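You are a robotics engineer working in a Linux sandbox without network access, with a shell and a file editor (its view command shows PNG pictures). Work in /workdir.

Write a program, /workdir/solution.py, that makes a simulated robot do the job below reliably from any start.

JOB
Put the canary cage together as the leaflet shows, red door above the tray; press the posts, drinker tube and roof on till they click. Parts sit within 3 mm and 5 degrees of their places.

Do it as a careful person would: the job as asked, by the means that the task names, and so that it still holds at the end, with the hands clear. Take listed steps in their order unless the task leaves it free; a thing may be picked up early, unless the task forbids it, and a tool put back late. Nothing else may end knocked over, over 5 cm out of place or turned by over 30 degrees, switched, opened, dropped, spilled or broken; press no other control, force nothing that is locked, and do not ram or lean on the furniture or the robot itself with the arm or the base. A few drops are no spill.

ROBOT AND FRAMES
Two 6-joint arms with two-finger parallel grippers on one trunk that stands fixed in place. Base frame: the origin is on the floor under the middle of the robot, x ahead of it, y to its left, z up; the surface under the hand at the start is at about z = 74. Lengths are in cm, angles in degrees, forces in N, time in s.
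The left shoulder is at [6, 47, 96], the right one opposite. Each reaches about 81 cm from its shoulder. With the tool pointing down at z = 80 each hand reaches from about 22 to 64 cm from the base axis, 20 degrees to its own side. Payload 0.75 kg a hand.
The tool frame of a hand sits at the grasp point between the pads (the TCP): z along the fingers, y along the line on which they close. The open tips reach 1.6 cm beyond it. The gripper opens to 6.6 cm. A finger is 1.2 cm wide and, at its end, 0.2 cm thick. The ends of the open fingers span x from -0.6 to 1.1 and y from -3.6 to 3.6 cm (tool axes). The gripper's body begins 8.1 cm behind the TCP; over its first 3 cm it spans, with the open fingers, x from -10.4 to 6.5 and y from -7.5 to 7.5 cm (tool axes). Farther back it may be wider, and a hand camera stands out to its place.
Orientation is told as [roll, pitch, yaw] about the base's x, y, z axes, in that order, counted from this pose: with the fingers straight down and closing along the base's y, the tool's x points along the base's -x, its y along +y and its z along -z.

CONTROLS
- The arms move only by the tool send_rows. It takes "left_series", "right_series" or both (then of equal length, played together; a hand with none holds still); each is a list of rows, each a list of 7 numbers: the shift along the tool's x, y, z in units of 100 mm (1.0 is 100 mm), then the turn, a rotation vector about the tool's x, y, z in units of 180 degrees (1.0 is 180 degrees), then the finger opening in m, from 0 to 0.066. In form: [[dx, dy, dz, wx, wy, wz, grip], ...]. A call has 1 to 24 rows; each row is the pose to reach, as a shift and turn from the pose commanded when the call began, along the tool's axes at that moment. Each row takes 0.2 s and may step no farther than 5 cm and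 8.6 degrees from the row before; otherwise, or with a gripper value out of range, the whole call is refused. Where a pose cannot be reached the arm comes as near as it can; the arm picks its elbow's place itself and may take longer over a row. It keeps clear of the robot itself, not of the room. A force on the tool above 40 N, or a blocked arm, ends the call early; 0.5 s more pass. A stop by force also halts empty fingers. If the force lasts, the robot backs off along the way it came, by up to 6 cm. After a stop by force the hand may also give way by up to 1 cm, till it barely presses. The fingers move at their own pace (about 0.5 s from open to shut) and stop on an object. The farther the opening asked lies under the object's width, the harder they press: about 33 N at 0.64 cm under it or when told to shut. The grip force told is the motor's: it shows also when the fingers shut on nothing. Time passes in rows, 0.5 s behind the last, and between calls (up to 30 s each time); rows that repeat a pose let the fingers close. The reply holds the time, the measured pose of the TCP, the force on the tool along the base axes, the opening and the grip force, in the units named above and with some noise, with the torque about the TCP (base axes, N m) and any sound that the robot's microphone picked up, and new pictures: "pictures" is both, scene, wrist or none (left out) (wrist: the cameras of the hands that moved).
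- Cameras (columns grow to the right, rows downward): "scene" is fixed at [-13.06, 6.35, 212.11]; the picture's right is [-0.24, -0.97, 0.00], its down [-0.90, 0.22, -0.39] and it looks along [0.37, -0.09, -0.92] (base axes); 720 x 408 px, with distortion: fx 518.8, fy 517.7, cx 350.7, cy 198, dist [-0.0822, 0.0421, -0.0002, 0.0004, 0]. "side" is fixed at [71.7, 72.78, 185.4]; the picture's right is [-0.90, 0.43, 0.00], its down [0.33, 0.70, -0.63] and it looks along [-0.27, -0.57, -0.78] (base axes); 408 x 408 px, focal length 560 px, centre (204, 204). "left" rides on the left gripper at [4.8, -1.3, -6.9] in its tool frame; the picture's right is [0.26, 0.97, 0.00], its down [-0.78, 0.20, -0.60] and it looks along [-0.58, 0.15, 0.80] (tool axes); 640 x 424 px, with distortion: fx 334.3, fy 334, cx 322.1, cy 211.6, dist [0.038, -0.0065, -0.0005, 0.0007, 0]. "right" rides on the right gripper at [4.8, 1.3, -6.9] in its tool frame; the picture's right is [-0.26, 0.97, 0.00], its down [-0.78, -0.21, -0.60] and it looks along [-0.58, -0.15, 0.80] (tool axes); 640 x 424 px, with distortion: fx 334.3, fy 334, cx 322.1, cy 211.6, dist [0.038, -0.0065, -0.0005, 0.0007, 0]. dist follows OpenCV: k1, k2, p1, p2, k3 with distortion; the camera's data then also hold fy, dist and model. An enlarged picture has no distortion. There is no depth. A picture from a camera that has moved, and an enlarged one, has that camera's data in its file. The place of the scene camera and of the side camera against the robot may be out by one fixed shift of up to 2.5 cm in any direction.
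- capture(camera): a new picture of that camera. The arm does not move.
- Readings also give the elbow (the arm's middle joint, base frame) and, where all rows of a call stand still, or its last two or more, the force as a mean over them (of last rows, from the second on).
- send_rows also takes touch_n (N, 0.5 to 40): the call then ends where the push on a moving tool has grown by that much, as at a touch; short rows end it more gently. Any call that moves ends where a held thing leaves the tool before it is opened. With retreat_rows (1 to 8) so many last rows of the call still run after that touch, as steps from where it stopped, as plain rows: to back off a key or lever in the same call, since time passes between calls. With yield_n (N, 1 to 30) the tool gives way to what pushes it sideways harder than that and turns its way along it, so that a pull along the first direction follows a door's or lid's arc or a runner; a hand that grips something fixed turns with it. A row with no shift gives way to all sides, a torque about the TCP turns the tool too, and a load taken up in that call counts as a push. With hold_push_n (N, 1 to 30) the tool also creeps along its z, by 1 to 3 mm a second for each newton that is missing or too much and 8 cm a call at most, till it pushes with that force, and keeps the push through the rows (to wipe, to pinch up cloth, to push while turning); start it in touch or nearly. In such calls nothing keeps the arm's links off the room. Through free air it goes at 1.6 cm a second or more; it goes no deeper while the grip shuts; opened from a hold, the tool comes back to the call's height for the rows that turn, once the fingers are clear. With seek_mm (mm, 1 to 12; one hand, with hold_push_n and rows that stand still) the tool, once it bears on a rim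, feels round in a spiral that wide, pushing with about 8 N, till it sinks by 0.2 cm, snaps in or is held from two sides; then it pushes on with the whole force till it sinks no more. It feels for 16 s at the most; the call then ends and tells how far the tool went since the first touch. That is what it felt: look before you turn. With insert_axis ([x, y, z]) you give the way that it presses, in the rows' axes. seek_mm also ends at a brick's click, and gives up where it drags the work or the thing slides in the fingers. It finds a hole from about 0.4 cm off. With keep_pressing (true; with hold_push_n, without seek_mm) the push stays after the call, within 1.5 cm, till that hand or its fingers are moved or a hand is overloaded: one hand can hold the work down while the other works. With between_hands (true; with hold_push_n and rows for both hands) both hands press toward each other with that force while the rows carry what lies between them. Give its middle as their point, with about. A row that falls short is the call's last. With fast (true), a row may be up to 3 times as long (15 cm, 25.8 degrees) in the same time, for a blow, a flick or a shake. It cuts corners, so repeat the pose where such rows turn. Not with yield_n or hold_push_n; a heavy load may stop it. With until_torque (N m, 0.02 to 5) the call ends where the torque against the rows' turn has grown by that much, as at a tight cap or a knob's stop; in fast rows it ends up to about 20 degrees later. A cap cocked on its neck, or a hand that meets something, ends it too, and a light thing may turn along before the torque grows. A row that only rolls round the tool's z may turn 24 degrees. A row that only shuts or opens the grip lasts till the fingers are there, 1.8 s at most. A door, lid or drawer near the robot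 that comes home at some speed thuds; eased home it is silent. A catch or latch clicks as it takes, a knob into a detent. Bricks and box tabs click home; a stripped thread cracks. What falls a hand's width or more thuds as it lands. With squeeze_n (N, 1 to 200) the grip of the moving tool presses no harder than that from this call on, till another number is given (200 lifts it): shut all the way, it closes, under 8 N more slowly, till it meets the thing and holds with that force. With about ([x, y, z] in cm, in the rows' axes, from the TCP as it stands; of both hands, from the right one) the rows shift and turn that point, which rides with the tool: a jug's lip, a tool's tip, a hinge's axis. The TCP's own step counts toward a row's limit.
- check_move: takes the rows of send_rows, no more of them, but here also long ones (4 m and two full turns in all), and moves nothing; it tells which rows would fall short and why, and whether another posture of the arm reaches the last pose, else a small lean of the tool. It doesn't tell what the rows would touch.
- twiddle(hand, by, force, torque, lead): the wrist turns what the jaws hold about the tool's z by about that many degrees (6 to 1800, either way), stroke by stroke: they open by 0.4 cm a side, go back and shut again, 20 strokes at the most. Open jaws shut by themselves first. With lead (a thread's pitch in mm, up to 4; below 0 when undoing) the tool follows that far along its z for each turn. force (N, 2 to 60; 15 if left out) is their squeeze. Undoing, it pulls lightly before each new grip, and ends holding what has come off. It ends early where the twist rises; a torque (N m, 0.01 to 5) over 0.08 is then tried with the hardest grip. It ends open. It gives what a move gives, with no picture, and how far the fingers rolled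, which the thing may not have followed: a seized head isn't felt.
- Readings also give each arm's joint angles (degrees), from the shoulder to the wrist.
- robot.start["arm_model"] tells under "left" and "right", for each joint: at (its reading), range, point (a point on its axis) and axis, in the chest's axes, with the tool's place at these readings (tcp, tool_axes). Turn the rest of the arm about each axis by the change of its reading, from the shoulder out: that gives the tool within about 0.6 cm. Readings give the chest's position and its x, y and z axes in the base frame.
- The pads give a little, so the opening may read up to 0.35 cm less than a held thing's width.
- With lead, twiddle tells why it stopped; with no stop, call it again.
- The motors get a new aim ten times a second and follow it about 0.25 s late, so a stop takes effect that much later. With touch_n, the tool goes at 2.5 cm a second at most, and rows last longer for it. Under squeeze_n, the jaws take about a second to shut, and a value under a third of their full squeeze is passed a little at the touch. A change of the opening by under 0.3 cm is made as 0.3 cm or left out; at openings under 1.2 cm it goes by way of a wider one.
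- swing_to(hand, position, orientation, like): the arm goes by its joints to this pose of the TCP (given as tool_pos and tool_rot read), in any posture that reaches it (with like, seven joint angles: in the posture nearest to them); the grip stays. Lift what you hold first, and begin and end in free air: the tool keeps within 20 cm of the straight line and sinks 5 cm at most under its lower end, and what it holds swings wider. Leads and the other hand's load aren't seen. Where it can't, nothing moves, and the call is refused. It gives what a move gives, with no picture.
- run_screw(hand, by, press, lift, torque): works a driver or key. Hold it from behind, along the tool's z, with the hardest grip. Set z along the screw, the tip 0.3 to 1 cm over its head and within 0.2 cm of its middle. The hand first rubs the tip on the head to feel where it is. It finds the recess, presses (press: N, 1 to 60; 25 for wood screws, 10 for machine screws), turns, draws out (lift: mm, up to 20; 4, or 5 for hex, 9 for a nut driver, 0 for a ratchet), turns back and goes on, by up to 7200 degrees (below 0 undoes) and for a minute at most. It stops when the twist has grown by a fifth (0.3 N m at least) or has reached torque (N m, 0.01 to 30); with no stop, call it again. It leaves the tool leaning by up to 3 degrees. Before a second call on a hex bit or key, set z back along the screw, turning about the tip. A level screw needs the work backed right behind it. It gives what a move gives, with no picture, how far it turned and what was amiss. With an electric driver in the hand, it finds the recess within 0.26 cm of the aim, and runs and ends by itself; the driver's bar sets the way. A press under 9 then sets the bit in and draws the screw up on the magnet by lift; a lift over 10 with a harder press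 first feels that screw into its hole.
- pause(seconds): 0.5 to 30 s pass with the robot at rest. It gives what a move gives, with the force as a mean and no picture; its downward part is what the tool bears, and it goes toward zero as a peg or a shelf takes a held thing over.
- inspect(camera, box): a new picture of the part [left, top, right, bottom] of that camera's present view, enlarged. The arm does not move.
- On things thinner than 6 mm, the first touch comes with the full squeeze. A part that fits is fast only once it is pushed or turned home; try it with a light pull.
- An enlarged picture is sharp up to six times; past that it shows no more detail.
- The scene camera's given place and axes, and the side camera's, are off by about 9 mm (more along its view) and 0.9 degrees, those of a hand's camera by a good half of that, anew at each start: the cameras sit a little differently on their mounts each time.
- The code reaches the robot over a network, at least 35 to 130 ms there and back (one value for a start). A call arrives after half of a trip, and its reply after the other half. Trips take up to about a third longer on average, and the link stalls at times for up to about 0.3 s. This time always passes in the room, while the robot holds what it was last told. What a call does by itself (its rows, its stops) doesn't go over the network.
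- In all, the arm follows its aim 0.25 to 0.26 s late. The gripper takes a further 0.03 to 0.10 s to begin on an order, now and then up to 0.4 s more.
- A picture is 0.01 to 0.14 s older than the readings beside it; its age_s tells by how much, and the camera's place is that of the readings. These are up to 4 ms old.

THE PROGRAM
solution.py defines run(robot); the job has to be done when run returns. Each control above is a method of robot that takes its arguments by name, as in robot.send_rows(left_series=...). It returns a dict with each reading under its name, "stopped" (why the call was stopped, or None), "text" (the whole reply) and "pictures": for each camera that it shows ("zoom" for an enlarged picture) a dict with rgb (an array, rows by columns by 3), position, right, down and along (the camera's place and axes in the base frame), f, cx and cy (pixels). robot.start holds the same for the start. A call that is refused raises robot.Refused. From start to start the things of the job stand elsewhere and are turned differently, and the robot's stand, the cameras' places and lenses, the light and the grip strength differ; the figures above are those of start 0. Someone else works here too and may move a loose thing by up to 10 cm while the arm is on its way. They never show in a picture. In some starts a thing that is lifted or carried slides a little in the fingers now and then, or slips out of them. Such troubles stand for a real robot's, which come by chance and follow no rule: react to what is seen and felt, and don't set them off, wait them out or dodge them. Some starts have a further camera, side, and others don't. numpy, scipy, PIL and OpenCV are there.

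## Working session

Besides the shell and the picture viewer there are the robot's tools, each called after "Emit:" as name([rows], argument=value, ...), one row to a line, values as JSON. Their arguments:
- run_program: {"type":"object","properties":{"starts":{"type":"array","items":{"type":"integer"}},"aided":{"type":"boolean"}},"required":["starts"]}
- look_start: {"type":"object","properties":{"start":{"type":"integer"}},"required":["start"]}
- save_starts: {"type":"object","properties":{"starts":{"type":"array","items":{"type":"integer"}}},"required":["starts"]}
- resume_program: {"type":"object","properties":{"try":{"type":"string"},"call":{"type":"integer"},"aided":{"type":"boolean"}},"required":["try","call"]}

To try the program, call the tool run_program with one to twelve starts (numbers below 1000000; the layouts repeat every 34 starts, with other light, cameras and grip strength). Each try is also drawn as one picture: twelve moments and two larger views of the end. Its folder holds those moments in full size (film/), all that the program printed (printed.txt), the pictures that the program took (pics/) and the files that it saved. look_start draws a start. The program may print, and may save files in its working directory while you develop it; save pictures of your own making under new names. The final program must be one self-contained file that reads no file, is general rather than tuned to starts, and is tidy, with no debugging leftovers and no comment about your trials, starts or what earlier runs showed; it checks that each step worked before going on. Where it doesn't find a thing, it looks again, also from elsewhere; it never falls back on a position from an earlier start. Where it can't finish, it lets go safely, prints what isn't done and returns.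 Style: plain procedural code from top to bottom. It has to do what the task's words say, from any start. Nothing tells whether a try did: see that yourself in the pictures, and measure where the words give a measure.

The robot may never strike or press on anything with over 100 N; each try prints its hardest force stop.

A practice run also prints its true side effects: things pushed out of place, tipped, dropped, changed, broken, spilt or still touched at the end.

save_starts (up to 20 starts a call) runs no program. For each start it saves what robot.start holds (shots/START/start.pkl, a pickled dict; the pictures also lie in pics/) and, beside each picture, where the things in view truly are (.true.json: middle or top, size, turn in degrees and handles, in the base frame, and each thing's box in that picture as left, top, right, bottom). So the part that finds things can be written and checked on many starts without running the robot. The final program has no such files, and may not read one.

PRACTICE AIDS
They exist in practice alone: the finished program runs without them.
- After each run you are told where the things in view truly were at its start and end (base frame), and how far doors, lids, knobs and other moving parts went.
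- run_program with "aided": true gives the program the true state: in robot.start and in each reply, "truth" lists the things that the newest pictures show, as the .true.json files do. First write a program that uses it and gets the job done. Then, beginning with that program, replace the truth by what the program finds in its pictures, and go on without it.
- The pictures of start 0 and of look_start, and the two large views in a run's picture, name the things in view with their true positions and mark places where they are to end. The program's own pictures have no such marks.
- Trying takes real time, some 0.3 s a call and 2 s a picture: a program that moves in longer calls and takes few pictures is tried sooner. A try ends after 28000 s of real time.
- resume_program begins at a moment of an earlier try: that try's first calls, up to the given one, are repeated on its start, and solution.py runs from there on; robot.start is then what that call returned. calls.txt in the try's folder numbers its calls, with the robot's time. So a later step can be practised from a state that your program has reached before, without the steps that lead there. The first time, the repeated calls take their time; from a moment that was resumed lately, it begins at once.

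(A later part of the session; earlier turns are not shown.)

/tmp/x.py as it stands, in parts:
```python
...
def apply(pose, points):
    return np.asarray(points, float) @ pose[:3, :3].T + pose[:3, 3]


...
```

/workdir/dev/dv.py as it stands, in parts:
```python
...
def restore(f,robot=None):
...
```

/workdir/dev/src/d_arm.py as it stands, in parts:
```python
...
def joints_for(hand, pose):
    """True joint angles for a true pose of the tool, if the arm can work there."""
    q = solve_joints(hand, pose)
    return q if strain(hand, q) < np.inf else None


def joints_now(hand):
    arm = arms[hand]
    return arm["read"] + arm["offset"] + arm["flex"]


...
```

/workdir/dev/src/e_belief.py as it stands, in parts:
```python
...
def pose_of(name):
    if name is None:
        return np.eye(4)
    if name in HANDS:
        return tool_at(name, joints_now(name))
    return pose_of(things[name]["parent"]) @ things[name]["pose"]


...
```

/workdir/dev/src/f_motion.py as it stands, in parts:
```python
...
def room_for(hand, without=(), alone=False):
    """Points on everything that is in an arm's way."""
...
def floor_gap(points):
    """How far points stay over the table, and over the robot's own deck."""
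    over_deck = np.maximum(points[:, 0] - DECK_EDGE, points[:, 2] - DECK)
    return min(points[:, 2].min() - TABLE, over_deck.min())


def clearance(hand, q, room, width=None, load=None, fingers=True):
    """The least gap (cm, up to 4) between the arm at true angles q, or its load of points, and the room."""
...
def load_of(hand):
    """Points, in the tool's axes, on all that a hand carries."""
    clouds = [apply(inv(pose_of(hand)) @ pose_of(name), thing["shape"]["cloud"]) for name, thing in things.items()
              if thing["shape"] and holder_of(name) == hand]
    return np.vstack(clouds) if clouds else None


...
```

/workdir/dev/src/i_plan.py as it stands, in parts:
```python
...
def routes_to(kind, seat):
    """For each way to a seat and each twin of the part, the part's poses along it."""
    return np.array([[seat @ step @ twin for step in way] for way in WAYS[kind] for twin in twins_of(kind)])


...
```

```bash
cd /workdir/dev; cat src/l_seat.py
```

```text
# ---------------------------------------------------------------- seating a part
# A job names a part, its hand, and its seat on a host (the base, or the foot); a step is a pose against that seat.

# The points of a part that have to meet their place, how much each axis of the seat matters, and how closely (cm).
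FITS = {"grille": ([(x, y, 0) for x in (-8.9, 8.9) for y in (-5.1, 5.1)], (1, 1, 0.5), 0.13),
        "tray": ([(-8.3, 7.4, 0.7), (8.3, 7.4, 0.7)], (0.8, 0.3, 1), 0.1), "post": ([(0, 0, -1.7)], (1, 1, 0.4), 0.06),
        "clip panel": ([(-9.5, 0, 0), (9.5, 0, 0)], (1, 1, 0.3), 0.1), "door panel": ([(-9.5, 0, 0), (9.5, 0, 0)], (1, 1, 0.3), 0.1),
        "end panel": ([(-5.5, 0, 0), (5.5, 0, 0)], (1, 1, 0.3), 0.1), "perch": ([(0, -5.6, 0), (0, 5.6, 0)], (0.6, 1, 0.4), 0.1),
        "cuttlebone": ([(0, 0, -3.5)], (0.6, 1, 0.4), 0.1), "foot": ([(0, 2.1, 1.6), (0, 3.8, 3)], (1, 1, 0.6), 0.08),
        "feeder": ([(-1.6, 1.7, 3), (1.6, 1.7, 3)], (1, 1, 0.5), 0.09), "tube": ([(0, 0, 0)], (1, 1, 0.4), 0.06),
        "roof": ([(x, y, 0) for x in (-10, 10) for y in (-6, 6)], (1, 1, 0.4), 0.08)}


def seat_of(job):
    return pose_of(job.host) @ job.seat


def tool_for(job, step):
    return seat_of(job) @ step @ job.twin @ inv(things[job.name]["pose"])


def step_of(job):
    return inv(seat_of(job)) @ pose_of(job.name) @ inv(job.twin)


def lead(job, step, pace=1.0, free=False):
    """Takes the part to a step. Gives how far from it the part's tips stay, along the seat's axes."""
    if not slide(job.hand, tool_for(job, step), pace, free=free):
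        raise Trouble(f"the {job.kind} was stopped")
    tips = FITS[job.kind][0]
    miss = (apply(step_of(job), tips) - apply(step, tips)).mean(0)
    log("  lead", step[:3, 3], "miss", miss, "force", arms[job.hand]["force"], "width", arms[job.hand]["width"], true_error(job.name))
    return miss


def see_held(job):
    """Sees how the held part lies against its host, and gives whether it showed."""
    tips, weights, tolerance = FITS[job.kind]
    spots = apply(pose_of(job.name) @ inv(job.twin), tips)
    radius = norm(spots - spots.mean(0), axis=1).max() * 0.7 + 5
    axes = np.diag(weights) @ seat_of(job)[:3, :3].T
    seen = measure([job.name, job.host, "base"], job.host, spots, radius, tolerance, [OTHER[job.hand]], axes, 5)
    for name in (job.name, "base"):
        if seen[name].count(False) > 1 and True not in seen[name]:
            raise Astray(name)
    return True in seen[job.name]


def line_up(job, step):
    """Brings the held part closely to a step."""
    tips, weights, tolerance = FITS[job.kind]
    glance(job.hand, job.name)
    see_held(job)
    lead(job, step, free=True)
    settle(job.hand, tool_for(job, step), 1.2 * tolerance, apply(things[job.name]["pose"] @ inv(job.twin), tips),
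           np.diag(weights) @ seat_of(job)[:3, :3].T)


def clicked():
    return "snap" in state.heard or "click" in state.heard


def press_home(job):
    """Presses the part straight down, harder each time, till it clicks; what slides in the fingers is followed up."""
    for _ in range(2):
        aside = np.zeros(3)
        for force in (14, 21, 27, 33):
            path = line_to(job.hand, tool_for(job, shift(*aside)), 0.4)
            give = give_for(job.hand, np.array([0, 0, -force]), seat_of(job)[:3, 3])
            done = follow(job.hand, path + path[-1:] * 2, False, give, 2)
            log("  press", force, step_of(job)[:3, 3], "force", arms[job.hand]["force"], state.heard)
            aside[:2] = np.clip(aside[:2] - 0.6 * apply(step_of(job), FITS[job.kind][0]).mean(0)[:2], -0.3, 0.3)
            if clicked() and (job.kind != "roof" or force > 30) or not done:
                break
        follow(job.hand, [joints_now(job.hand)] * 2, False)
        if clicked():
            return
        loosen(job.name, 0.4, 3)
        see_held(job)
    raise Trouble(f"the {job.kind} does not click")


def enter(job, above, inside):
    """Lines the part up over an opening and lowers it in; where it meets the rim, it goes up and looks again."""
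    for _ in range(4):
        line_up(job, above)
        if lead(job, inside, 0.3)[2] < 0.45:
            return
        lead(job, shift(z=0.5) @ above)
        loosen(job.name, 0.15, 1.5)
        loosen("base", (0.15, 0.15, 0), (0, 0, 0.6))
    raise Trouble(f"the {job.kind} does not go in")


def lay_grille(job):
    """The grille goes down tilted, one corner first and into the base's corner; the walls then guide its edges."""
    enter(job, job.way[1], job.way[2])
    loosen("base", (0.3, 0.3, 0), (0, 0, 1))
    lead(job, shift(*step_of(job)[:2, 3], -0.1), 0.4)


def start_tray(job):
    lead(job, shift(0, -13.6, 0.9), free=True)
    line_up(job, shift(0, -13.1, 0.17))
    lead(job, shift(0, -11, 0.15), 0.4)
    lead(job, shift(0, -8.2, -0.15), 0.6)


def push(name, ways):
    """Pushes a part with shut fingers along the best of some ways, and draws the hand back."""
    _, hand, way = best_push(name, ways)
    if hand is None:
        raise Trouble(f"the {name} can't be pushed home")
    way = inv(pose_of("base")) @ way
    reserve(hand, pose_of("base") @ way)
    arms[hand]["grip"] = 0.0
    go_to(hand, pose_of("base") @ way[0])
    sight(take_picture(hand), "base")
    slide(hand, pose_of("base") @ way[1], 1.0)
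    measure(["base"], hand, [(pose_of("base") @ way[2])[:3, 3]], 12, 0.12, (), pose_of("base")[:3, 1:3].T, 2)
    settle(hand, pose_of("base") @ way[1], 0.15, tries=2)
    slide(hand, pose_of("base") @ way[2], 0.5, free=False)
    log("pushed", name, (inv(pose_of("base")) @ pose_of(hand) - way[2])[:3, 3], arms[hand]["force"])
    for back in ((0, -1.2, 0.4), (0, -2.5, 5)):
        slide(hand, pose_of("base") @ shift(*back) @ way[2], 1.0, free=False)
    arms[hand]["needs"] = []
    loosen("base", (0.3, 0.4, 0), (0, 0, 1.5))


def tray_out():
    """Sees how far the tray stands out of its place: about where it is thought to be, or else all along its slot."""
    home = SEATS["tray"][0]
    for pose, within in ((things["tray"]["pose"], 0.8), (home @ shift(y=-4), 3)):
        put_thing("tray", "base", pose, spread((0.1, within, 0.06), 0.4))
        knob, along = apply(pose_of("tray"), [(0, -6.4, 1)]), pose_of("base")[:3, 1:2].T
        if True in measure(["tray", "base"], "base", knob, 10 + within, 0.07, HANDS, along)["tray"]:
            log("tray out", home[1, 3] - things["tray"]["pose"][1, 3], true_error("tray"))
            return home[1, 3] - things["tray"]["pose"][1, 3]
    raise Astray("tray")


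def close_tray():
    """Pushes the tray in by its knob, till the base gives way a little, and looks whether it is home."""
    for _ in range(4):
        out = tray_out()
        if out < 0.17:
            return
        push("tray", tray_pushes(pose_of("base"), out))
        put_thing("tray", "base", SEATS["tray"][0], spread(0.2, 0.4))
    raise Trouble("the tray is not home")


def right_cuttlebone():
    """The cuttlebone is let go leaning; a push on its top, as far as the wires, stands it upright."""
    push("cuttlebone", pushes(pose_of("base"), [(0, 1.8, 21), (0, 3, 14.9), (0, 5, 14.9)]))


def set_post(job):
    enter(job, shift(z=2.1), shift(z=0.8))
    press_home(job)


def slide_panel(job):
    """Slides a panel down between its posts. Where it stops short, it binds or has slid in the fingers."""
    enter(job, shift(z=15.6), shift(z=12.8))
    for depth in (0.2, 0.5, 0.8):
        high = lead(job, shift(z=-depth), 1.0)[2] - depth
        if high < 0.25:
            return
        lead(job, shift(z=high + 1))
        loosen(job.name, (0.4, 0.05, 0.4), (0.5, 2, 0.5), inv(things[job.name]["pose"]))
        glance(job.hand, job.name)
    raise Trouble(f"the {job.kind} does not slide down")


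def lower_into_cage(job):
    line_up(job, job.way[0])
    for step in job.way[1:-2]:
        lead(job, step, 1.0, free=True)
    line_up(job, job.way[-2])
    lead(job, job.way[-1], 0.4)


def centre(hand, name, seat):
    """Moves a held part that hangs in a window sideways, to the window's middle."""
    axis = (pose_of("base") @ seat)[:3, 0]
    measure([name, "base"], "base", [centre_of(name)], 7, 0.05, [OTHER[hand]], axis[None], 3)
    for _ in range(4):
        off = (centre_of(name) - (pose_of("base") @ seat)[:3, 3]) @ axis
        log("  centre", name, "%.2f" % off, true_error(name))
        if abs(off) < 0.06:
            return
        slide(hand, shift(*-off * axis) @ pose_of(hand), 0.3, free=False)


def hang(job):
    """The part goes in till it meets the panel, and down along it. A look shows whether its hook is behind the sill."""
    tips = FITS[job.kind][0]
    for more in (0.25, 0.35, 0.5):
        line_up(job, job.way[0])
        lead(job, shift(y=more) @ job.way[1], 0.4)
        lead(job, shift(0, more - 0.1, 0.05), 0.3)
        loosen(job.name, 0.12, (4, 1, 2), shift(*middle_of(SHAPES[job.kind])))
        loosen("base", (more, more, 0), (0, 0, 1))
        seen = see_held(job)
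        miss = (apply(step_of(job), tips) - tips).mean(0)
        log("  hung", seen, miss, true_error(job.name))
        if seen and miss[1] > -0.35 and miss[2] < 0.45:
            return centre(job.hand, job.name, job.seat)
        withdraw(job)
    raise Trouble(f"the {job.kind} does not hook on")


def press_tube(job):
    """The press shifts the foot in its window, so the tube then brings it back to the middle."""
    enter(job, shift(z=1.2), shift(z=0.3))
    press_home(job)
    put_thing("foot", job.hand, inv(pose_of(job.hand)) @ pose_of("foot"), spread(0.2, 2))
    try:
        slide(job.hand, shift(z=0.3) @ pose_of(job.hand), 0.3, free=False)
        centre(job.hand, "foot", SEATS["foot"][0])
    finally:
        put_thing("foot", "base", SEATS["foot"][0], spread(0.2, 2))


def press_roof(job):
    enter(job, shift(z=1.5), shift(z=0.4))
    press_home(job)


SEATING = {"grille": lay_grille, "tray": start_tray, "post": set_post, "clip panel": slide_panel, "door panel": slide_panel,
           "end panel": slide_panel, "perch": lower_into_cage, "cuttlebone": lower_into_cage, "foot": hang, "feeder": hang,
           "tube": press_tube, "roof": press_roof}


def is_seated(job):
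    """Looks whether a part that has been let go sits in its place; if it seems not to, takes a closer look."""
    corners = SHAPES[job.kind]["corners"]
    for tolerance in (0.16, 0.08):
        spots = apply(pose_of(job.name), [corners.min(0), corners.max(0)])
        seen = measure([job.name, job.host, "base"], job.host, spots, size_of(job.name) + 1, tolerance, HANDS)[job.name]
        off = norm(apply(step_of(job), corners) - corners, axis=1).max()
        log("seated?", job.name, seen, "off %.2f" % off, untwist(step_of(job)) * [1, 1, 1, 57, 57, 57], true_error(job.name))
        if True in seen and off < 0.6:
            return True
        loosen(job.name, 0.4, 3, shift(*middle_of(SHAPES[job.kind])))
    return False


def withdraw(job):
    """Takes the held part back from where it is to the start of its way."""
    for step in job.way[::-1]:
        if norm(step[:3, 3]) > norm(step_of(job)[:3, 3]) + 0.3:
            slide(job.hand, tool_for(job, step), 1.0, free=False)


def fit(name, seat):
    """Fetches a part, seats it and lets go of it. A click shows that it is home, or else a look."""
    kind = kind_of(name)
    host = "foot" if kind == "tube" else "base"
    routes = routes_to(kind, seat)
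    begun = [np.less(gap(pose_of(host) @ route[-1], pose_of(name)), (4, 20)).all() for route in routes]
    hand, route = fetch(name, routes[begun] if any(begun) else routes, host)
    twin = inv(seat @ WAYS[kind][0][-1]) @ route[-1]
    job = SimpleNamespace(name=name, kind=kind, hand=hand, host=host, seat=seat, twin=twin, way=inv(seat) @ route @ inv(twin))
    checkpoint("held " + name)
    reserve(hand, [tool_for(job, step) for step in job.way])
    if any(begun):
        withdraw(job)
    go_to(hand, tool_for(job, job.way[0]))
    loosen("base", (0.05, 0.05, 0), (0, 0, 0.2))
    sight(take_picture(hand), "base")
    state.heard = ""
    try:
        SEATING[kind](job)
    except Trouble:
        if not has_lost(hand):
            withdraw(job)
        raise
    loosen("base", (0.15, 0.15, 0), (0, 0, 0.6))
    put_thing(name, host, route[-1] if kind == "tray" else seat @ twin, spread(0.25, 2, shift(*middle_of(SHAPES[kind]))))
    let_go(hand, name)
    if kind == "cuttlebone":
        right_cuttlebone()
    if not (tray_out() < 10.5 if kind == "tray" else kind in ("post", "tube", "roof") or is_seated(job)):
        raise Trouble(f"the {kind} is not in its place")
    state.seated[name] = seat @ twin
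    if kind == "post" or "panel" in kind:
        things["base"]["shape"] = SHAPES["base"] = combine(SHAPES["base"], SHAPES[kind], seat @ twin)
        forget(name)
```

```bash
cd /workdir/dev; cat > t1.py <<'E'
from dv import *
restore('../runs/032_start1/fail.pkl')
hand='right';name='tray'
print(joints_now('right'),joints_now('left'))
room=room_for(hand);load=load_of(hand)
print('start clear',clearance(hand,joints_now(hand),room,load=load))
routes=pose_of('base')@routes_to('tray',SEATS['tray'][0])
goal=routes[0,0]@inv(things[name]['pose'])
q=joints_for(hand,goal);print(goal[:3,3],q)
print('goal clear',clearance(hand,q,room,load=load),clearance(hand,q,room))
pts=apply(goal,load);print(floor_gap(pts))
for n,t in things.items():
    if t['shape'] and n!='tray':
        c=apply(pose_of(n),t['shape']['cloud']);print(n,np.round(pose_of(n)[:3,3],1),round(cKDTree(c).query(pts)[0].min(),2))
print('clutter',len(state.clutter),cKDTree(state.clutter).query(pts)[0].min() if len(state.clutter) else None)
print(np.linspace((DECK_EDGE, -70, DECK), (DECK_EDGE, 70, DECK), 100)[0],pts.min(0),pts.max(0))
E
python t1.py; cat plan.py | head -40
```

```text
[ 59.68  31.2   55.43   4.11  64.25 -10.4 ] [-25.99 -55.09 124.99   0.71  94.45  -1.38]
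start clear 4.0
[ 35.36 -26.83  78.15] [ 34.16  22.02 119.28   0.94  38.56 108.48]
goal clear -0.2569480995511824 1.528266430790239
2.305276323392846
base [39.1 -9.3 74. ] 1.62
roof [ 54.6 -40.9  74. ] 1.78
post rack [58.8 -8.  74. ] 5.2
post 1 [59.7 -0.5 76.3] 17.75
post 2 [59.1 -5.5 76.3] 13.51
post 3 [ 58.5 -10.5  76.3] 9.85
post 4 [ 57.8 -15.4  76.3] 7.26
panel rack [57.6 20.5 74. ] 24.25
end panel 1 [55.  28.7 74.6] 39.67
end panel 2 [50.9 14.9 74.6] 25.65
door panel [57.6 20.5 74.6] 27.89
clip panel [62.3 19.1 74.6] 27.93
grille [39.  -9.3 76.7] 3.99
feeder 1 [ 42.3 -56.9  74. ] 22.01
feeder 2 [ 25.4 -48.2  74. ] 16.31
foot [ 28.4 -24.9  74. ] 4.64
perch rack [ 39.9 -33.4  74. ] 1.13
perch 1 [ 38.1 -33.4  75.8] 0.15
perch 2 [ 41.7 -33.4  75.8] 0.14
tube [ 23.2 -14.2  75.4] 6.09
cuttlebone [ 27.3 -54.5  77.5] 22.13
clutter 3206 15.361293466658712
[ 17.6 -70.   83.2] [ 33.59 -32.73  76.31] [ 53.46 -15.96  78.31]
from dry import *
def draw(extra=(),f='o.png'):
    S=8;im=np.full((80*S,130*S,3),255,'u1');P=lambda p:(int((65-p[1])*S),int((80-p[0])*S))
    for p in PLAN[::3,::3].reshape(-1,3)[(state.table[::3,::3]>0).ravel()]: cv2.circle(im,P(p),0,(200,220,240))
    cv2.line(im,P((DECK_EDGE,65)),P((DECK_EDGE,-65)),(0,0,0))
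    for n,t in things.items():
        if t['shape']:
            for p in apply(pose_of(n),t['shape']['fine']): cv2.circle(im,P(p),0,(90,90,90))
            if t['parent'] is None: cv2.putText(im,n,P(centre_of(n)),0,.45,(0,0,255))
    for p in state.clutter: cv2.circle(im,P(p),1,(0,150,0))
    for e in extra:
        for p in e: cv2.circle(im,P(p),1,(255,0,0))
    for x in range(10,80,10): cv2.putText(im,str(x),P((x,64)),0,.4,(0,0,0))
    for y in range(-60,61,10): cv2.putText(im,str(y),P((2,y)),0,.4,(0,0,0))
    cv2.imwrite(f,im)
```

```bash
cd /workdir/dev; awk '$1+0>183 && $1+0<335' ../runs/032_start1/out.txt | grep -E "base|votes|stopped|trouble" | sed -E 's/np\.(float64|int64)\(([^)]*)\)/\2/g; s/([0-9]\.[0-9]{2})[0-9]+/\1/g; s/ +/ /g; s/ camera//' | cut -c1-150 | head -70; cat src/g_look.py
```

```text
 183.8 grip right base width 2.15 of 2.20 off [ 0.06 0.04 -0.08 -0.2 -0. 0.18]
 185.0 sight right base: share 0.85 d2 0.4 [-0.03 0.02 0.08 0.24 0.26 -0.25]
 185.0 plan base {'cost': 0.0, 'hand': 'right', 'hold': 0.0, 'route': 0}
 188.7 right stopped: ['chest axes: [[1.0, 0.0, 0.0], [0.0, 1.0, 0.0], [0.0, 0.0, 1.0]]', 'stopped in row 8 (right hand): the held thing left the tool
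 190.4 == checkpoint trouble cpu 86
 195.0 votes feeder 1 214
 195.0 votes tube 62
 201.7 spot scene base [0.56]
 201.7 sight scene base: share 0.73 d2 0.0 [ 0.01 0. -0.03 -0. 0.03 0.02]
 201.7 votes base 11
 201.7 plan base {'cost': 0.35, 'hand': 'right', 'hold': 0.3, 'route': 0}
 229.6 sight right base: share 0.68 d2 0.1 [-0.01 0.02 0.03 0.11 -0.02 -0.06]
 229.6 votes base -6
 229.6 == checkpoint trouble cpu 109
 236.9 sight scene base: share 0.79 d2 0.2 [ 0.01 0.01 -0.04 -0. -0.03 0. ]
 236.9 votes base 8
 236.9 votes feeder 1 231
 236.9 votes tube 64
 236.9 plan base {'cost': 0.35, 'hand': 'right', 'hold': 0.3, 'route': 0}
 264.9 sight right base: share 0.75 d2 0.4 [ 0.11 -0.03 0.02 -0.05 -0.06 -0.08]
 264.9 votes base -90
 276.3 sight right base: share 0.76 d2 0.3 [ 0.08 0.02 0.02 -0.02 -0.02 -0.07]
 276.3 votes base 15
 276.3 measure base doubt 0.09 {'base': [True]}
 276.3 plan base {'cost': 0.35, 'hand': 'right', 'hold': 0.3, 'route': 0}
 284.1 sight right base: share 0.67 d2 0.6 [ 0.01 -0.03 -0.02 -0.23 -0.01 0.05]
 284.1 votes base -7
 295.4 right stopped: ['chest position: [-0.01, -0.0, 95.99]', 'chest axes: [[1.0, 0.0, 0.0], [0.0, 1.0, 0.0], [0.0, 0.0, 1.0]]']
 295.4 sight right base: share 0.82 d2 2.1 [-0.26 0.05 0.27 0.19 0.46 -0.09]
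 295.4 votes base -8
 295.4 measure base doubt 0.09 {'base': [True]}
 316.5 grip right base width 2.15 of 2.20 off [ 0.02 -0.08 0.08 0.07 0.2 -0.07]
 317.7 sight right base: share 0.94 d2 0.4 [ 0.04 0. 0.09 0.01 -0.33 0.12]
 317.7 votes base 23
 317.7 plan base {'cost': 0.0, 'hand': 'right', 'hold': 0.0, 'route': 0}
 330.4 sight right base: share 0.70 d2 1.3 [-0.05 -0.05 -0.05 -0.46 0.02 -0.19]
 330.4 votes base -17


# ---------------------------------------------------------------- looking

SURE = 1000
FLIPS = {"base": turn("z", 180), "tube": shift(z=6.12) @ turn("x", 180), "feeder": shift(y=-0.8) @ turn("z", 180)}


def bodies_from(eye, without=()):
    """Everything that can hide something, with its pose in the axes of a camera at eye."""
    bodies = [(thing["shape"], pose_of(name)) for name, thing in things.items() if thing["shape"] and name not in without]
    bodies += [(DECK_SHAPE, np.eye(4)), *arm_bodies("left"), *arm_bodies("right")]
    back = inv(eye)
    return [(shape, back @ pose) for shape, pose in bodies]


def zoom_box(camera, eye, focus, radius):
    """The part of a camera's view that shows a ball round focus, and about the lens of its enlarged picture."""
    lens, spot = state.lens[camera], apply(inv(eye), focus)
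    middle = project(lens, spot)
    if spot[2] < 3 or (middle < 0).any() or (middle > lens["size"]).any():
        return None, None
    zoom = np.clip(lens["size"][1] * spot[2] / (2 * radius * lens["f"][1]), 1, 6)
    half = lens["size"] / zoom / 2
    corner = np.clip(middle, half, lens["size"] - half) - half
    return np.r_[corner, corner + 2 * half], {**lens, "f": lens["f"] * zoom, "c": (lens["c"] - corner) * zoom}


def take_picture(camera, focus=None, radius=None):
    part = None if focus is None else zoom_box(camera, pose_of(camera + " camera"), focus, radius)[0]
    if part is None or part[2] - part[0] > 0.9 * state.lens[camera]["size"][0]:
        reply = note(state.robot.capture(camera=camera))
    else:
        reply = note(state.robot.inspect(camera=camera, box=np.round(part).astype(int).tolist()))
    return {**prepare(next(iter(reply["pictures"].values()))), "camera": camera + " camera"}


def best_fit(pic, shape, told, cov, others):
    """The best of several fits near a told pose: (pose, information, share of the edges found)."""
    _, slope = slopes(pic, told, {"point": shape["corners"], "normal": np.full((len(shape["corners"]), 2), 0.7)})
    reach = np.sqrt(np.median(np.sum(slope @ cov * slope, 1)))
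    fits = [refine(pic, shape, told, told, cov, others, (int(np.clip(2.5 * reach, 6, 16)), 6, 4))]
    if reach > 2.5:
        for _, start in scatter_search(pic, shape, told, cov, others):
            if gap(start, fits[0][0])[0] > 0.03:
                fits.append(refine(pic, shape, start, told, cov, others))
    offs = [untwist(inv(told) @ fit[0]) for fit in fits]
    return fits[np.argmax([fit[2] - 0.004 * off @ inv(cov) @ off for fit, off in zip(fits, offs)])]


def bias_of(shape, pose):
    """Covariance of the error that all edges of a thing share in one picture, mostly in its distance."""
    middle = apply(pose, middle_of(shape))
    ray = np.r_[middle @ pose[:3, :3], 0, 0, 0] * 0.02 / min(radius_of(shape), 9)
    return np.outer(ray, ray) + spread(0.015, 0.9 / radius_of(shape), shift(*middle_of(shape)))


def slack_of(name):
    """The thing whose pose is at fault when this one isn't quite where it was thought, and how it may have moved."""
    parent = things[name]["parent"]
    if parent in HANDS:
        return name, spread((0.4, 0.08, 0.4), (1.5, 9, 1.5), inv(things[name]["pose"]))
    if parent in RACKED:
        return slack_of(parent)
    if parent is not None:
        return name, spread((0.05, 0.8, 0.05), 0.2) if name == "tray" else spread(0.25, 15 / radius_of(things[name]["shape"]))
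    return name, spread((0.7, 0.7, 0.02), (0.1, 0.1, 50 / radius_of(things[name]["shape"])), frame(pose_of(name)[:3, :3].T))


def unsettle(name):
    culprit, slack = slack_of(name)
    state.cov[things[culprit]["slot"], things[culprit]["slot"]] += slack
    loosen(name, 0.15, 1.5)


def sight(pic, name, least=0.45, start=None, wary=False):
    """Fits a thing in a picture, from a start if one is given, and learns from that if enough of its edges were found.

    Gives whether they were, or None if too little of the thing is in view. After a poor or a surprising fit, or when
    wary, it tries whether the thing has moved."""
    eye, pose, shape = pose_of(pic["camera"]), pose_of(name), things[name]["shape"]
    told, others = inv(eye) @ pose, bodies_from(eye, [name])
    least = min(least, 0.27) if name in state.faint else least
    if start is None and len(edge_marks(pic, shape, told, others)["own"]) < 20:
        return None
    slope = adjoint(inv(pose)) @ (slope_of(name) - slope_of(pic["camera"]))
    cov, bias = slope @ state.cov @ slope.T, bias_of(shape, told)
    if start is None:
        found, info, share, _ = best_fit(pic, shape, told, cov + bias, others)
    else:
        found, info, share, _ = refine(pic, shape, inv(eye) @ start, told, cov + bias, others)
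    change = untwist(inv(told) @ found)
    surprise = change @ np.linalg.solve(cov + bias, change)
    if start is None and (share < 0.5 or surprise > 20 or wary):
        culprit, slack = slack_of(name)
        carry = slope[:, things[culprit]["slot"]]
        wider = cov + carry @ slack @ carry.T
        again = best_fit(pic, shape, told, wider + bias, others)
        log(f"  wider {name}: share {share:.2f} -> {again[2]:.2f} d2 {surprise:.0f}")
        if again[2] > max(min(least + 0.15, 0.52), share + (0.12 if surprise < 20 else -0.01)):
            (found, info, share, _), cov, change = again, wider, untwist(inv(told) @ again[0])
            state.cov[things[culprit]["slot"], things[culprit]["slot"]] += slack
    log(f"  sight {pic['camera']} {name}: share {share:.2f} d2 {change @ inv(cov + bias) @ change:.1f}", change * [1, 1, 1, 57, 57, 57])
    show(pic, name, shape, found, others, share)
    if share < least:
        return False
    learn(slope, cov @ np.linalg.solve(cov + bias, change), np.linalg.solve(np.eye(6) + info @ bias, info))
    if kind_of(name) in FLIPS and things[name]["votes"] < SURE:
        weigh_sides(pic, name, found, others)
    return True


def weigh_sides(pic, name, found, others):
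    """Counts what a picture says for and against the way round that a thing is thought to be, and turns it if need be."""
    thing, flip = things[name], FLIPS[kind_of(name)]
    fits = [refine(pic, thing["shape"], pose, pose, spread(0.04, 0.5), others, (4,)) for pose in (found, found @ flip)]
    kept, flipped = ((share - 0.45) * length for _, _, share, length in fits)
    thing["votes"] += kept - flipped
    log("   votes", name, "%.0f" % thing["votes"])
    if thing["votes"] < 0:
        slot, carry = thing["slot"], adjoint(inv(flip))
        state.cov[slot] = carry @ state.cov[slot]
        state.cov[:, slot] = state.cov[:, slot] @ carry.T
        thing.update(pose=thing["pose"] @ flip, votes=-thing["votes"])


def doubt(name, against, spots, axes, cov):
    """Standard error (cm), along some axes, of where a thing lies against another, at the worst of some spots."""
    slope = slope_of(name) - slope_of(against)
    rows = np.array([axes @ (slope[:3] - skew(point) @ slope[3:]) for point in spots])
    return np.sqrt(np.sum(rows @ cov * rows, (1, 2)).max())


def cov_after(camera, names, focus, radius, q=None):
    """The filter's covariance as it would be after a look by a camera, whose arm may stand at other angles."""
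    cov, kept = state.cov.copy(), None
    if q is not None:
        arm = arms[camera]
        kept, arm["read"] = arm["read"], q - arm["offset"] - arm["flex"]
        cov[arm["flex slot"]], cov[:, arm["flex slot"]] = 0, 0
        cov[arm["flex slot"], arm["flex slot"]] = np.diag(FLEX ** 2)
    eye = pose_of(camera + " camera")
    lens = zoom_box(camera, eye, focus, radius)[1]
    for name in names if lens else ():
        pose = pose_of(name)
        marks = edge_marks(lens, things[name]["shape"], inv(eye) @ pose, bodies_from(eye, [name]), most=90)
        if len(marks["own"]) >= 20:
            flow = slopes(lens, inv(eye) @ pose, marks)[1]
            clear = np.where(marks["same"].all(1), 0.3, 0.8) * min(1.0, len(flow) / 60)
            slope = adjoint(inv(pose)) @ (slope_of(name) - slope_of(camera + " camera"))
            info = (flow.T * mark_weights(lens, inv(eye) @ pose, marks) * clear) @ flow
            info = np.linalg.solve(np.eye(6) + info @ bias_of(things[name]["shape"], inv(eye) @ pose), info)
            cov -= gain_of(slope, info, cov) @ (slope @ cov)
    if kept is not None:
        arms[camera]["read"] = kept
    return cov


def effort(a, b):
    """About how many seconds an arm takes between two sets of joint angles."""
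    return np.abs(a - b) @ [0.03, 0.025, 0.02, 0.012, 0.015, 0.012]


def viewpoints(hand, focus, radius, room, heights=(12, 28, 45, 62, 82), count=26):
    """Joint angles from which the hand's camera sees a ball round focus over its fingers, from different sides."""
    mount = things[hand + " camera"]["pose"]
    ray = mount[:3, :3] @ [0, -0.26, 0.966]
    aside = np.cross(ray, [0, 1, 0]) / norm(np.cross(ray, [0, 1, 0]))
    back = inv(frame(np.c_[aside, np.cross(ray, aside), ray], mount[:3, 3]))
    now, found = joints_now(hand), []
    for height in heights:
        for bearing in np.arange(0, 360, 22.5 if height < 70 else 90):
            line = shift(*focus) @ turn("z", bearing) @ turn("y", 90 + height)
            options = [(joints_for(hand, line @ shift(z=-max(15, 2.6 * radius) - far) @ turn("z", roll) @ back), far)
                       for far in (2, 8, 16) for roll in (0, 90, 180, 270)]
            options = sorted([(effort(now, q) + 0.15 * far, k, q) for k, (q, far) in enumerate(options) if q is not None])
            clear = next(((cost, q) for cost, _, q in options[:6] if clearance(hand, q, room, load=load_of(hand)) > 3), None)
            found += [clear] if clear else []
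    found.sort(key=lambda option: option[0])
    return [found[int(k)] for k in np.linspace(0, len(found) - 1, min(count, len(found)))]


def measure(names, against, spots, radius, tolerance, movers=(), axes=np.eye(3), most=4):
    """Looks at things round some spots till the first is known well enough against a hand or another thing.

    Each look is the one that tells most for its time; the hands named as movers may go to look. Gives, for each
    thing, what the looks found: True where it was seen, False where it should have shown and didn't."""
    focus, used, seen = np.mean(spots, 0), [], {name: [] for name in names}
    names = list(seen)
    for _ in range(most):
        now = doubt(names[0], against, spots, axes, state.cov)
        if now < tolerance:
            break
        options = [(0, camera, None) for camera in ("scene", *HANDS)]
        for hand in movers:
            options += [(1 + cost, hand, q) for cost, q in viewpoints(hand, focus, radius, room_for(hand))]
        rated = []
        for cost, camera, q in options:
            place = (pose_of(camera + " camera") if q is None else tool_at(camera, q) @ things[camera + " camera"]["pose"])[:3, 3]
            if all(camera != before or norm(place - there) > 8 for before, there in used):
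                after = doubt(names[0], against, spots, axes, cov_after(camera, names, focus, radius, q))
                gain = np.log(now / max(after, 0.8 * tolerance))
                rated.append((gain / (4 + cost), gain, len(rated), camera, q, place))
        for _, gain, _, camera, q, place in sorted(rated, reverse=True)[:4]:
            path = [] if q is None else find_path(camera, q, room_for(camera))
            if path is not None:
                break
        else:
            break
        if gain < 0.04:
            break
        if path:
            run_path(camera, path)
        used.append((camera, place))
        pic = take_picture(camera, focus, radius)
        for name in names[::-1]:
            seen[name].append(sight(pic, name))
    log("measure", names[0], "doubt %.3f" % doubt(names[0], against, spots, axes, state.cov), seen)
    return seen
```

View /workdir/runs/032_start1/film.png

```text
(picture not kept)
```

```bash
cd /workdir/dev; cat src/h_survey.py
```

```text
# ---------------------------------------------------------------- finding things on the table

CELL, UNSEEN = 0.4, -0.25
PLAN = np.stack(np.meshgrid(np.arange(0, 104, CELL), np.arange(-88, 80, CELL), TABLE, indexing="ij"), -1)[:, :, 0]
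MAIN = {"base": GREEN, "roof": GREEN, "post rack": GREEN, "panel rack": WHITE, "tray": WHITE, "grille": WHITE,
        "feeder": YELLOW, "foot": BLUE, "tube": PALE, "perch rack": PINE, "cuttlebone": WHITE, "post": GREEN,
        "clip panel": WHITE, "door panel": WHITE, "end panel": WHITE, "perch": PINE}
TWO_WAY = ("roof", "post rack", "grille", "cuttlebone", "post", "perch")
LOOK_ALIKES = {"post rack": [shift(y=5), shift(y=-5)], "feeder": [FLIPS["feeder"]], "tray": [shift(y=2) @ turn("z", 180)]}


def cells_of(points):
    return np.round((points[:, :2] - PLAN[0, 0, :2]) / CELL).astype(int)


def loose(names):
    return [name for name in names if name in things and things[name]["shape"] and things[name]["parent"] is None]


def lying(kind, *turns):
    """Poses in which a part rests on the table over the origin, one for each turn."""
    corners = SHAPES[kind]["corners"]
    spots = [apply(pose, corners) for pose in turns]
    return [shift(*-(s.min(0) + s.max(0))[:2] / 2, -s[:, 2].min()) @ pose for s, pose in zip(spots, turns)]


@lru_cache(maxsize=None)
def rests_of(kind):
    """The poses in which a part can lie on the table; it starts in the first."""
    upright, sides = turn("x", 0), [turn("x", 90), turn("x", 180), turn("y", 90), turn("y", -90)]
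    turns = {"tube": [sides[0], upright, sides[1]], "cuttlebone": [upright, sides[0]], "post": sides[:1], "feeder": [upright, *sides],
             "foot": [upright, *(turn("y", 90) @ turn("z", roll) for roll in (-12.5, -167.5))]}
    return lying(kind, *turns.get(kind, sides[:1] if kind.endswith("panel") else [upright]))


@lru_cache(maxsize=None)
def filled(rack, names):
    parts = [moved(post_solids() if rack == "post rack" else SHAPES[kind_of(name)]["solids"], RACKED[rack][name]) for name in names]
    unseen = [moved(SHAPES[kind_of(name)]["unseen"], RACKED[rack][name]) for name in names]
    return make_shape(SHAPES[rack]["solids"] + sum(parts, []), 0.5, sum(unseen, []))


def left_in(rack):
    return tuple(name for name in RACKED.get(rack, ()) if name not in things or things[name]["parent"] == rack)


def look_of(kind):
    """The shape by which a thing is first found: a rack with its parts in it."""
    return filled(kind, left_in(kind)) if kind in RACKED else SHAPES[kind]


def table_view(pics, colour, without):
    """One camera's pictures laid on the table's plane: how well each cell suits a thing of a colour, and its surround."""
    eye = pose_of(pics[0]["camera"])
    rays = apply(inv(eye), PLAN)
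    bodies = [(shape.get("whole", shape), pose) for shape, pose in bodies_from(eye, without)]
    met = first_hit(bodies, rays[::2, ::2].reshape(-1, 3))[1].reshape(rays[::2, ::2].shape[:2])
    hidden = cv2.dilate(np.kron((met >= 0) & ((met != WOOD) | (colour == PINE)), np.ones((2, 2), "u1")), np.ones((3, 3)))
    inner, outer = np.full(hidden.shape, UNSEEN, "f4"), np.full(hidden.shape, 0.2, "f4")
    for pic in pics:
        pixels = project(pic, rays)
        shown = (hidden == 0) & (rays[..., 2] > 1) & (pixels > 0).all(2) & (pixels < pic["size"] - 1).all(2)
        if shown.any():
            blur = 0.3 * CELL * pic["f"][0] / np.median(rays[..., 2][shown])
            own, wood = (sample(cv2.GaussianBlur(pic["tints"][c], (0, 0), blur), pixels)[shown] for c in (colour, WOOD))
            inner[shown], outer[shown] = 2 * own - 1, 0.8 * wood + 0.2 - 1.6 * own
    return inner, outer


def outline(shape, middle, pose, colour, spot, half):
    """The cells round middle that the shape's solids of one colour cover as seen from spot, and those next to them."""
    masks = np.zeros((2, 6 * half + 3, 6 * half + 3), "u1")
    solids, points = shape["whole"]["solids"], apply(pose, shape["whole"]["corners"]) + middle
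    flat = spot[:2] + (points[:, :2] - spot[:2]) * (spot[2] - TABLE) / np.maximum(spot[2] - points[:, 2:], 2)
    cells = np.round(((flat - middle[:2]) / CELL + half)[:, ::-1] * 24 + 8).astype("i4")
    first = 0
    for k, part in enumerate(solids):
        own = part["colour"] == (WOOD if colour == PINE else colour) and k < len(shape["solids"])
        corners, first = cells[first:first + len(part["points"])], first + len(part["points"])
        cv2.fillConvexPoly(masks[int(own)], cv2.convexHull(corners), 255, shift=3)
    rest, inside = (cv2.resize(mask, (2 * half + 1,) * 2, interpolation=cv2.INTER_AREA).astype("f4") / 255 for mask in masks)
    inside = inside ** 2
    return inside, (cv2.dilate(inside, np.ones((9, 9))) - cv2.dilate(inside, np.ones((3, 3)))) * (1 - 0.7 * rest)


def search(pics, name, near=None, within=0.0):
    """Poses on the table at which a thing might show in one camera's pictures, the best first.

    Near a given point they differ in their turn; else they lie at different places."""
    kind, spot = kind_of(name), pose_of(pics[0]["camera"])[:3, 3]
    shape, colour = look_of(kind), MAIN[kind]
    views = table_view(pics, colour, family_of(name))
    if kind in ("post rack", "panel rack"):
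        views = cv2.dilate(views[0], np.ones((2, 2))), views[1]
    size = int(2 * radius_of(shape) / CELL) | 1
    zone = (PLAN[..., 0] > 10) & (PLAN[..., 0] < 72) if near is None else norm(PLAN[..., :2] - near[:2], axis=2) < within
    zone &= cv2.blur((views[0] > 0).astype("f4"), (size, size)) > min(0.03, 35 / size ** 2)
    zone &= cv2.blur((views[1] > 0.6).astype("f4"), (max(size + 12, 55),) * 2) > 0.15
    rests = rests_of(kind) if name in things else rests_of(kind)[:1]
    side, found = 40 if spot[2] > TABLE + 80 else 20, []
    for i, j, (k, rest) in itertools.product(range(0, PLAN.shape[0], side), range(0, PLAN.shape[1], side), enumerate(rests)):
        cells = np.argwhere(zone[i:i + side, j:j + side]) + (i, j)
        if not len(cells):
            continue
        (top, left), (bottom, right) = cells.min(0), cells.max(0) + 1
        middle, corners = PLAN[(top + bottom - 1) // 2, (left + right - 1) // 2], apply(rest, shape["corners"])
        grow = (spot[2] - TABLE) / max(spot[2] - TABLE - corners[:, 2].max(), 8)
        half = int((norm(corners[:, :2], axis=1).max() * grow + norm(middle[:2] - spot[:2]) * (grow - 1)) / CELL) + 6
        maps = [np.pad(view, half)[top:bottom + 2 * half, left:right + 2 * half] for view in views]
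        for yaw in range(0, 180 if kind in TWO_WAY else 360, 6 if kind == "panel rack" else 10 if size > 25 else 20):
            pose = turn("z", yaw) @ rest
            kernels = outline(shape, middle, pose, colour, spot, half)
            inside = cv2.matchTemplate(maps[0], kernels[0] / (kernels[0].sum() + 1e-6), cv2.TM_CCORR)
            if inside.max() < (-0.9 if size > 25 else -0.7):
                break
            if inside.max() < -0.4:
                continue
            around = cv2.matchTemplate(maps[1], kernels[1] / (kernels[1].sum() + 1e-6), cv2.TM_CCORR)
            score = np.where(zone[top:bottom, left:right], np.minimum(inside, around) * 0.6 + (inside + around) * 0.2, -1)
            a, b = np.unravel_index(score.argmax(), score.shape)
            found.append((score[a, b], k, shift(*PLAN[top + a, left + b]) @ pose))
    best, counts = [], [0] * len(rests)
    for _, k, pose in sorted(found, key=lambda option: -option[0]):
        if counts[k] < 5 and all(gap(pose, other)[0] > 6 or near is not None and gap(pose, other)[1] > 35 for other in best):
            best.append(pose)
            counts[k] += 1
    return best


def likeliest(pic, name, candidates):
    """Fits each candidate pose in a picture, then the look-alikes of the best.

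    Gives the fit with most to show for it, and its share of edges found."""
    eye, shape = pose_of(pic["camera"]), look_of(kind_of(name))
    others, lean = bodies_from(eye, family_of(name)), 4 if name in state.fallen else 1

    def fitted(pose):
        upright = frame(pose[:3, :3].T, middle_of(shape))
        cov = spread((0.5, 0.5, 0.3), (lean, lean, 5 if radius_of(shape) > 5 else 12), upright)
        found, _, share, length = best_fit(pic, shape, inv(eye) @ pose, cov, others)
        return (share - 0.3) * np.sqrt(length), eye @ found, share

    best = max(map(fitted, candidates), key=lambda fit: fit[0])
    return max([best] + [fitted(best[1] @ way) for way in LOOK_ALIKES.get(kind_of(name), ())], key=lambda fit: fit[0])[1:]


def put_on_table(pic, name, found):
    """Starts anew with a thing that a picture shows at about this pose, resting on the table."""
    kind, known = kind_of(name), name == "base" and "tray" in state.seated
    if known and gap(found, pose_of(name))[1] > 90:
        found = found @ FLIPS[name]
    rest = max(rests_of(kind), key=lambda rest: rest[2, :3] @ found[2, :3])
    pose = shift(*(found @ inv(rest))[:2, 3], TABLE) @ turn("z", yaw_of(found @ inv(rest))) @ rest
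    high, lean = (0.7, 5) if name in state.fallen and kind in ("post", "perch") else (0.04, 0.15)
    add_thing(name, look_of(kind), None, pose, spread((4, 4, high), (lean, lean, 15), inv(rest)))
    things[name]["votes"] = SURE * known
    for part in left_in(name):
        forget(part)
    sight(pic, name, 0.2, found)
    things[name]["shape"] = SHAPES[kind]
    for part in left_in(name):
        slack = ((0.3, 0.05, 0.04), (1.5, 0.2, 0.2)) if "panel" in name else ((0.08, 0.08, 0.04), (0.5, 0.5, 1))
        add_thing(part, SHAPES[kind_of(part)], name, RACKED[name][part], spread(*slack))


def spot(pics, name, near=None, within=0.0):
    """Seeks a thing in the pictures that a camera has just taken, and checks the likely places in enlarged ones."""
    camera, shape, finds = pics[0]["camera"].split()[0], look_of(kind_of(name)), []
    for place in search(pics, name, near, within)[:1 if near is not None else 4]:
        focus = apply(place, middle_of(shape))
        pic = take_picture(camera, focus, radius_of(shape) + 3)
        found, share = likeliest(pic, name, [place] + search([pic], name, focus, 3.0))
        finds.append((share, len(finds), pic, found))
        if share > 0.5:
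            break
    log("spot", camera, name, [round(float(f[0]), 2) for f in finds])
    if not finds or max(finds)[0] < 0.42:
        return False
    put_on_table(max(finds)[2], name, max(finds)[3])
    return True


def draw_back():
    for hand in free_hands():
        park(hand, 105)


def overview():
    """Pictures of the whole table from the scene camera, with the free arms drawn back."""
    draw_back()
    return [take_picture("scene"), *(take_picture("scene", (42, y, TABLE), 32) for y in (-35, 20))]


def forget(name):
    if name in things:
        things[name]["shape"] = None


def lose(name):
    """Gives a thing up for lost, somewhere on the table. What falls from a hand may come to lean on something."""
    if name in things:
        if things[name]["parent"] in HANDS:
            state.fallen.add(name)
        put_thing(name, None, pose_of(name), spread(3, 20))
        forget(name)


def back_in_rack(name):
    """Whether a part that was lost stands in its place in its rack, as after a short fall."""
    for rack in (rack for rack in RACKED if name in RACKED[rack]):
        slack = {"panel rack": ((1.2, 0.05, 0.1), (3, 0.5, 0.3)), "post rack": (0.1, 2), "perch rack": ((0.1, 1.2, 0.1), 1)}[rack]
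        add_thing(name, SHAPES[kind_of(name)], rack, RACKED[rack][name], spread(*slack))
        middle = apply(pose_of(name), middle_of(things[name]["shape"]))
        seen = measure([name], rack, [middle], radius_of(things[name]["shape"]) + 2, 0.03, free_hands(), most=3)[name]
        if seen.count(True) > seen.count(False):
            return True
        lose(name)
    return False


def find(name):
    """Finds a thing anywhere on the table: from above, and else with the hands' cameras, place by place."""
    before = pose_of(name)[:3, 3] if name in things else None
    lose(name)
    draw_back()
    if back_in_rack(name) or spot(overview(), name):
        return
    places = [(x, y, TABLE) for x in (20, 42) for y in (-50, -25, 0, 25, 45)]
    for place in places if before is None else [before] + sorted(places, key=lambda place: norm(place - before)):
        hand = min(HANDS, key=lambda hand: norm(SHOULDER[hand] - place) + 100 * (arms[hand]["holds"] is not None))
        views = viewpoints(hand, np.array(place), 14, room_for(hand), (50, 65))
        path = next(filter(None, (find_path(hand, q, room_for(hand)) for _, q in views[:5])), None)
        if path:
            run_path(hand, path)
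            if spot([take_picture(hand)], name, np.array(place), 22):
                return
    raise Trouble(f"the {kind_of(name)} was not found")


def map_table(pics):
    """Notes how far each cell lies inside the table's edge, and points over whatever else stands at its back and sides."""
    inner, outer = table_view(pics, BLACK, ())
    top = cv2.morphologyEx((outer > 0.7).astype("u1"), cv2.MORPH_OPEN, np.ones((7, 7)))
    _, labels, sizes, _ = cv2.connectedComponentsWithStats(top)
    cells = np.argwhere((labels > 0) & (sizes[labels, 4] > 0.3 * sizes[1:, 4].max()))
    cells = np.vstack([cells, *(cells_of(apply(pose_of(name), things[name]["shape"]["corners"])) for name in loose(things))])
    top = cv2.fillConvexPoly(np.zeros_like(top), cv2.convexHull(cells[:, ::-1].astype("i4")), 1)
    state.table = cv2.distanceTransform(top, cv2.DIST_L2, 5) * CELL
    strange = cv2.morphologyEx(((outer < 0.5) & (inner != UNSEEN)).astype("u1"), cv2.MORPH_OPEN, np.ones((11, 11)))
    strange &= (PLAN[..., 0] > 58) | (np.abs(PLAN[..., 1]) > 70) & (PLAN[..., 0] > 20)
    rim = (strange > cv2.erode(strange, np.ones((9, 9)))) & (PLAN[..., 0] < 85)
    state.clutter = np.vstack([PLAN[::4, ::4][rim[::4, ::4]] + (0, 0, z) for z in range(1, 28, 2)])


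def survey():
    pics = overview()
    names = ["base", "roof", "post rack", "tray", "panel rack", "grille", "feeder 1", "feeder 2", "foot", "perch rack",
             "tube", "cuttlebone"]
    missing = [name for name in names if not spot(pics, name)]
    map_table(pics)
    return missing


def calibrate(hand):
    """Looks at the base from several postures, which tells how the arm's joints and its camera are off."""
    focus, slot = apply(pose_of("base"), (0, 0, 3)), arms[hand]["offset slot"]
    views = [q for _, q in viewpoints(hand, focus, 12, room_for(hand), (35, 55, 75), 20)]
    good = 0
    while views and good < 3:
        left = [np.trace(cov_after(hand, ["base"], focus, 12, q)[slot, slot]) * (1 + 0.05 * effort(joints_now(hand), q)) for q in views]
        path = find_path(hand, views.pop(int(np.argmin(left))), room_for(hand))
        if path:
            run_path(hand, path)
            good += bool(sight(take_picture(hand, focus, 13), "base"))
    if not good:
        raise Trouble(f"the {hand} hand's camera does not find the base")
```

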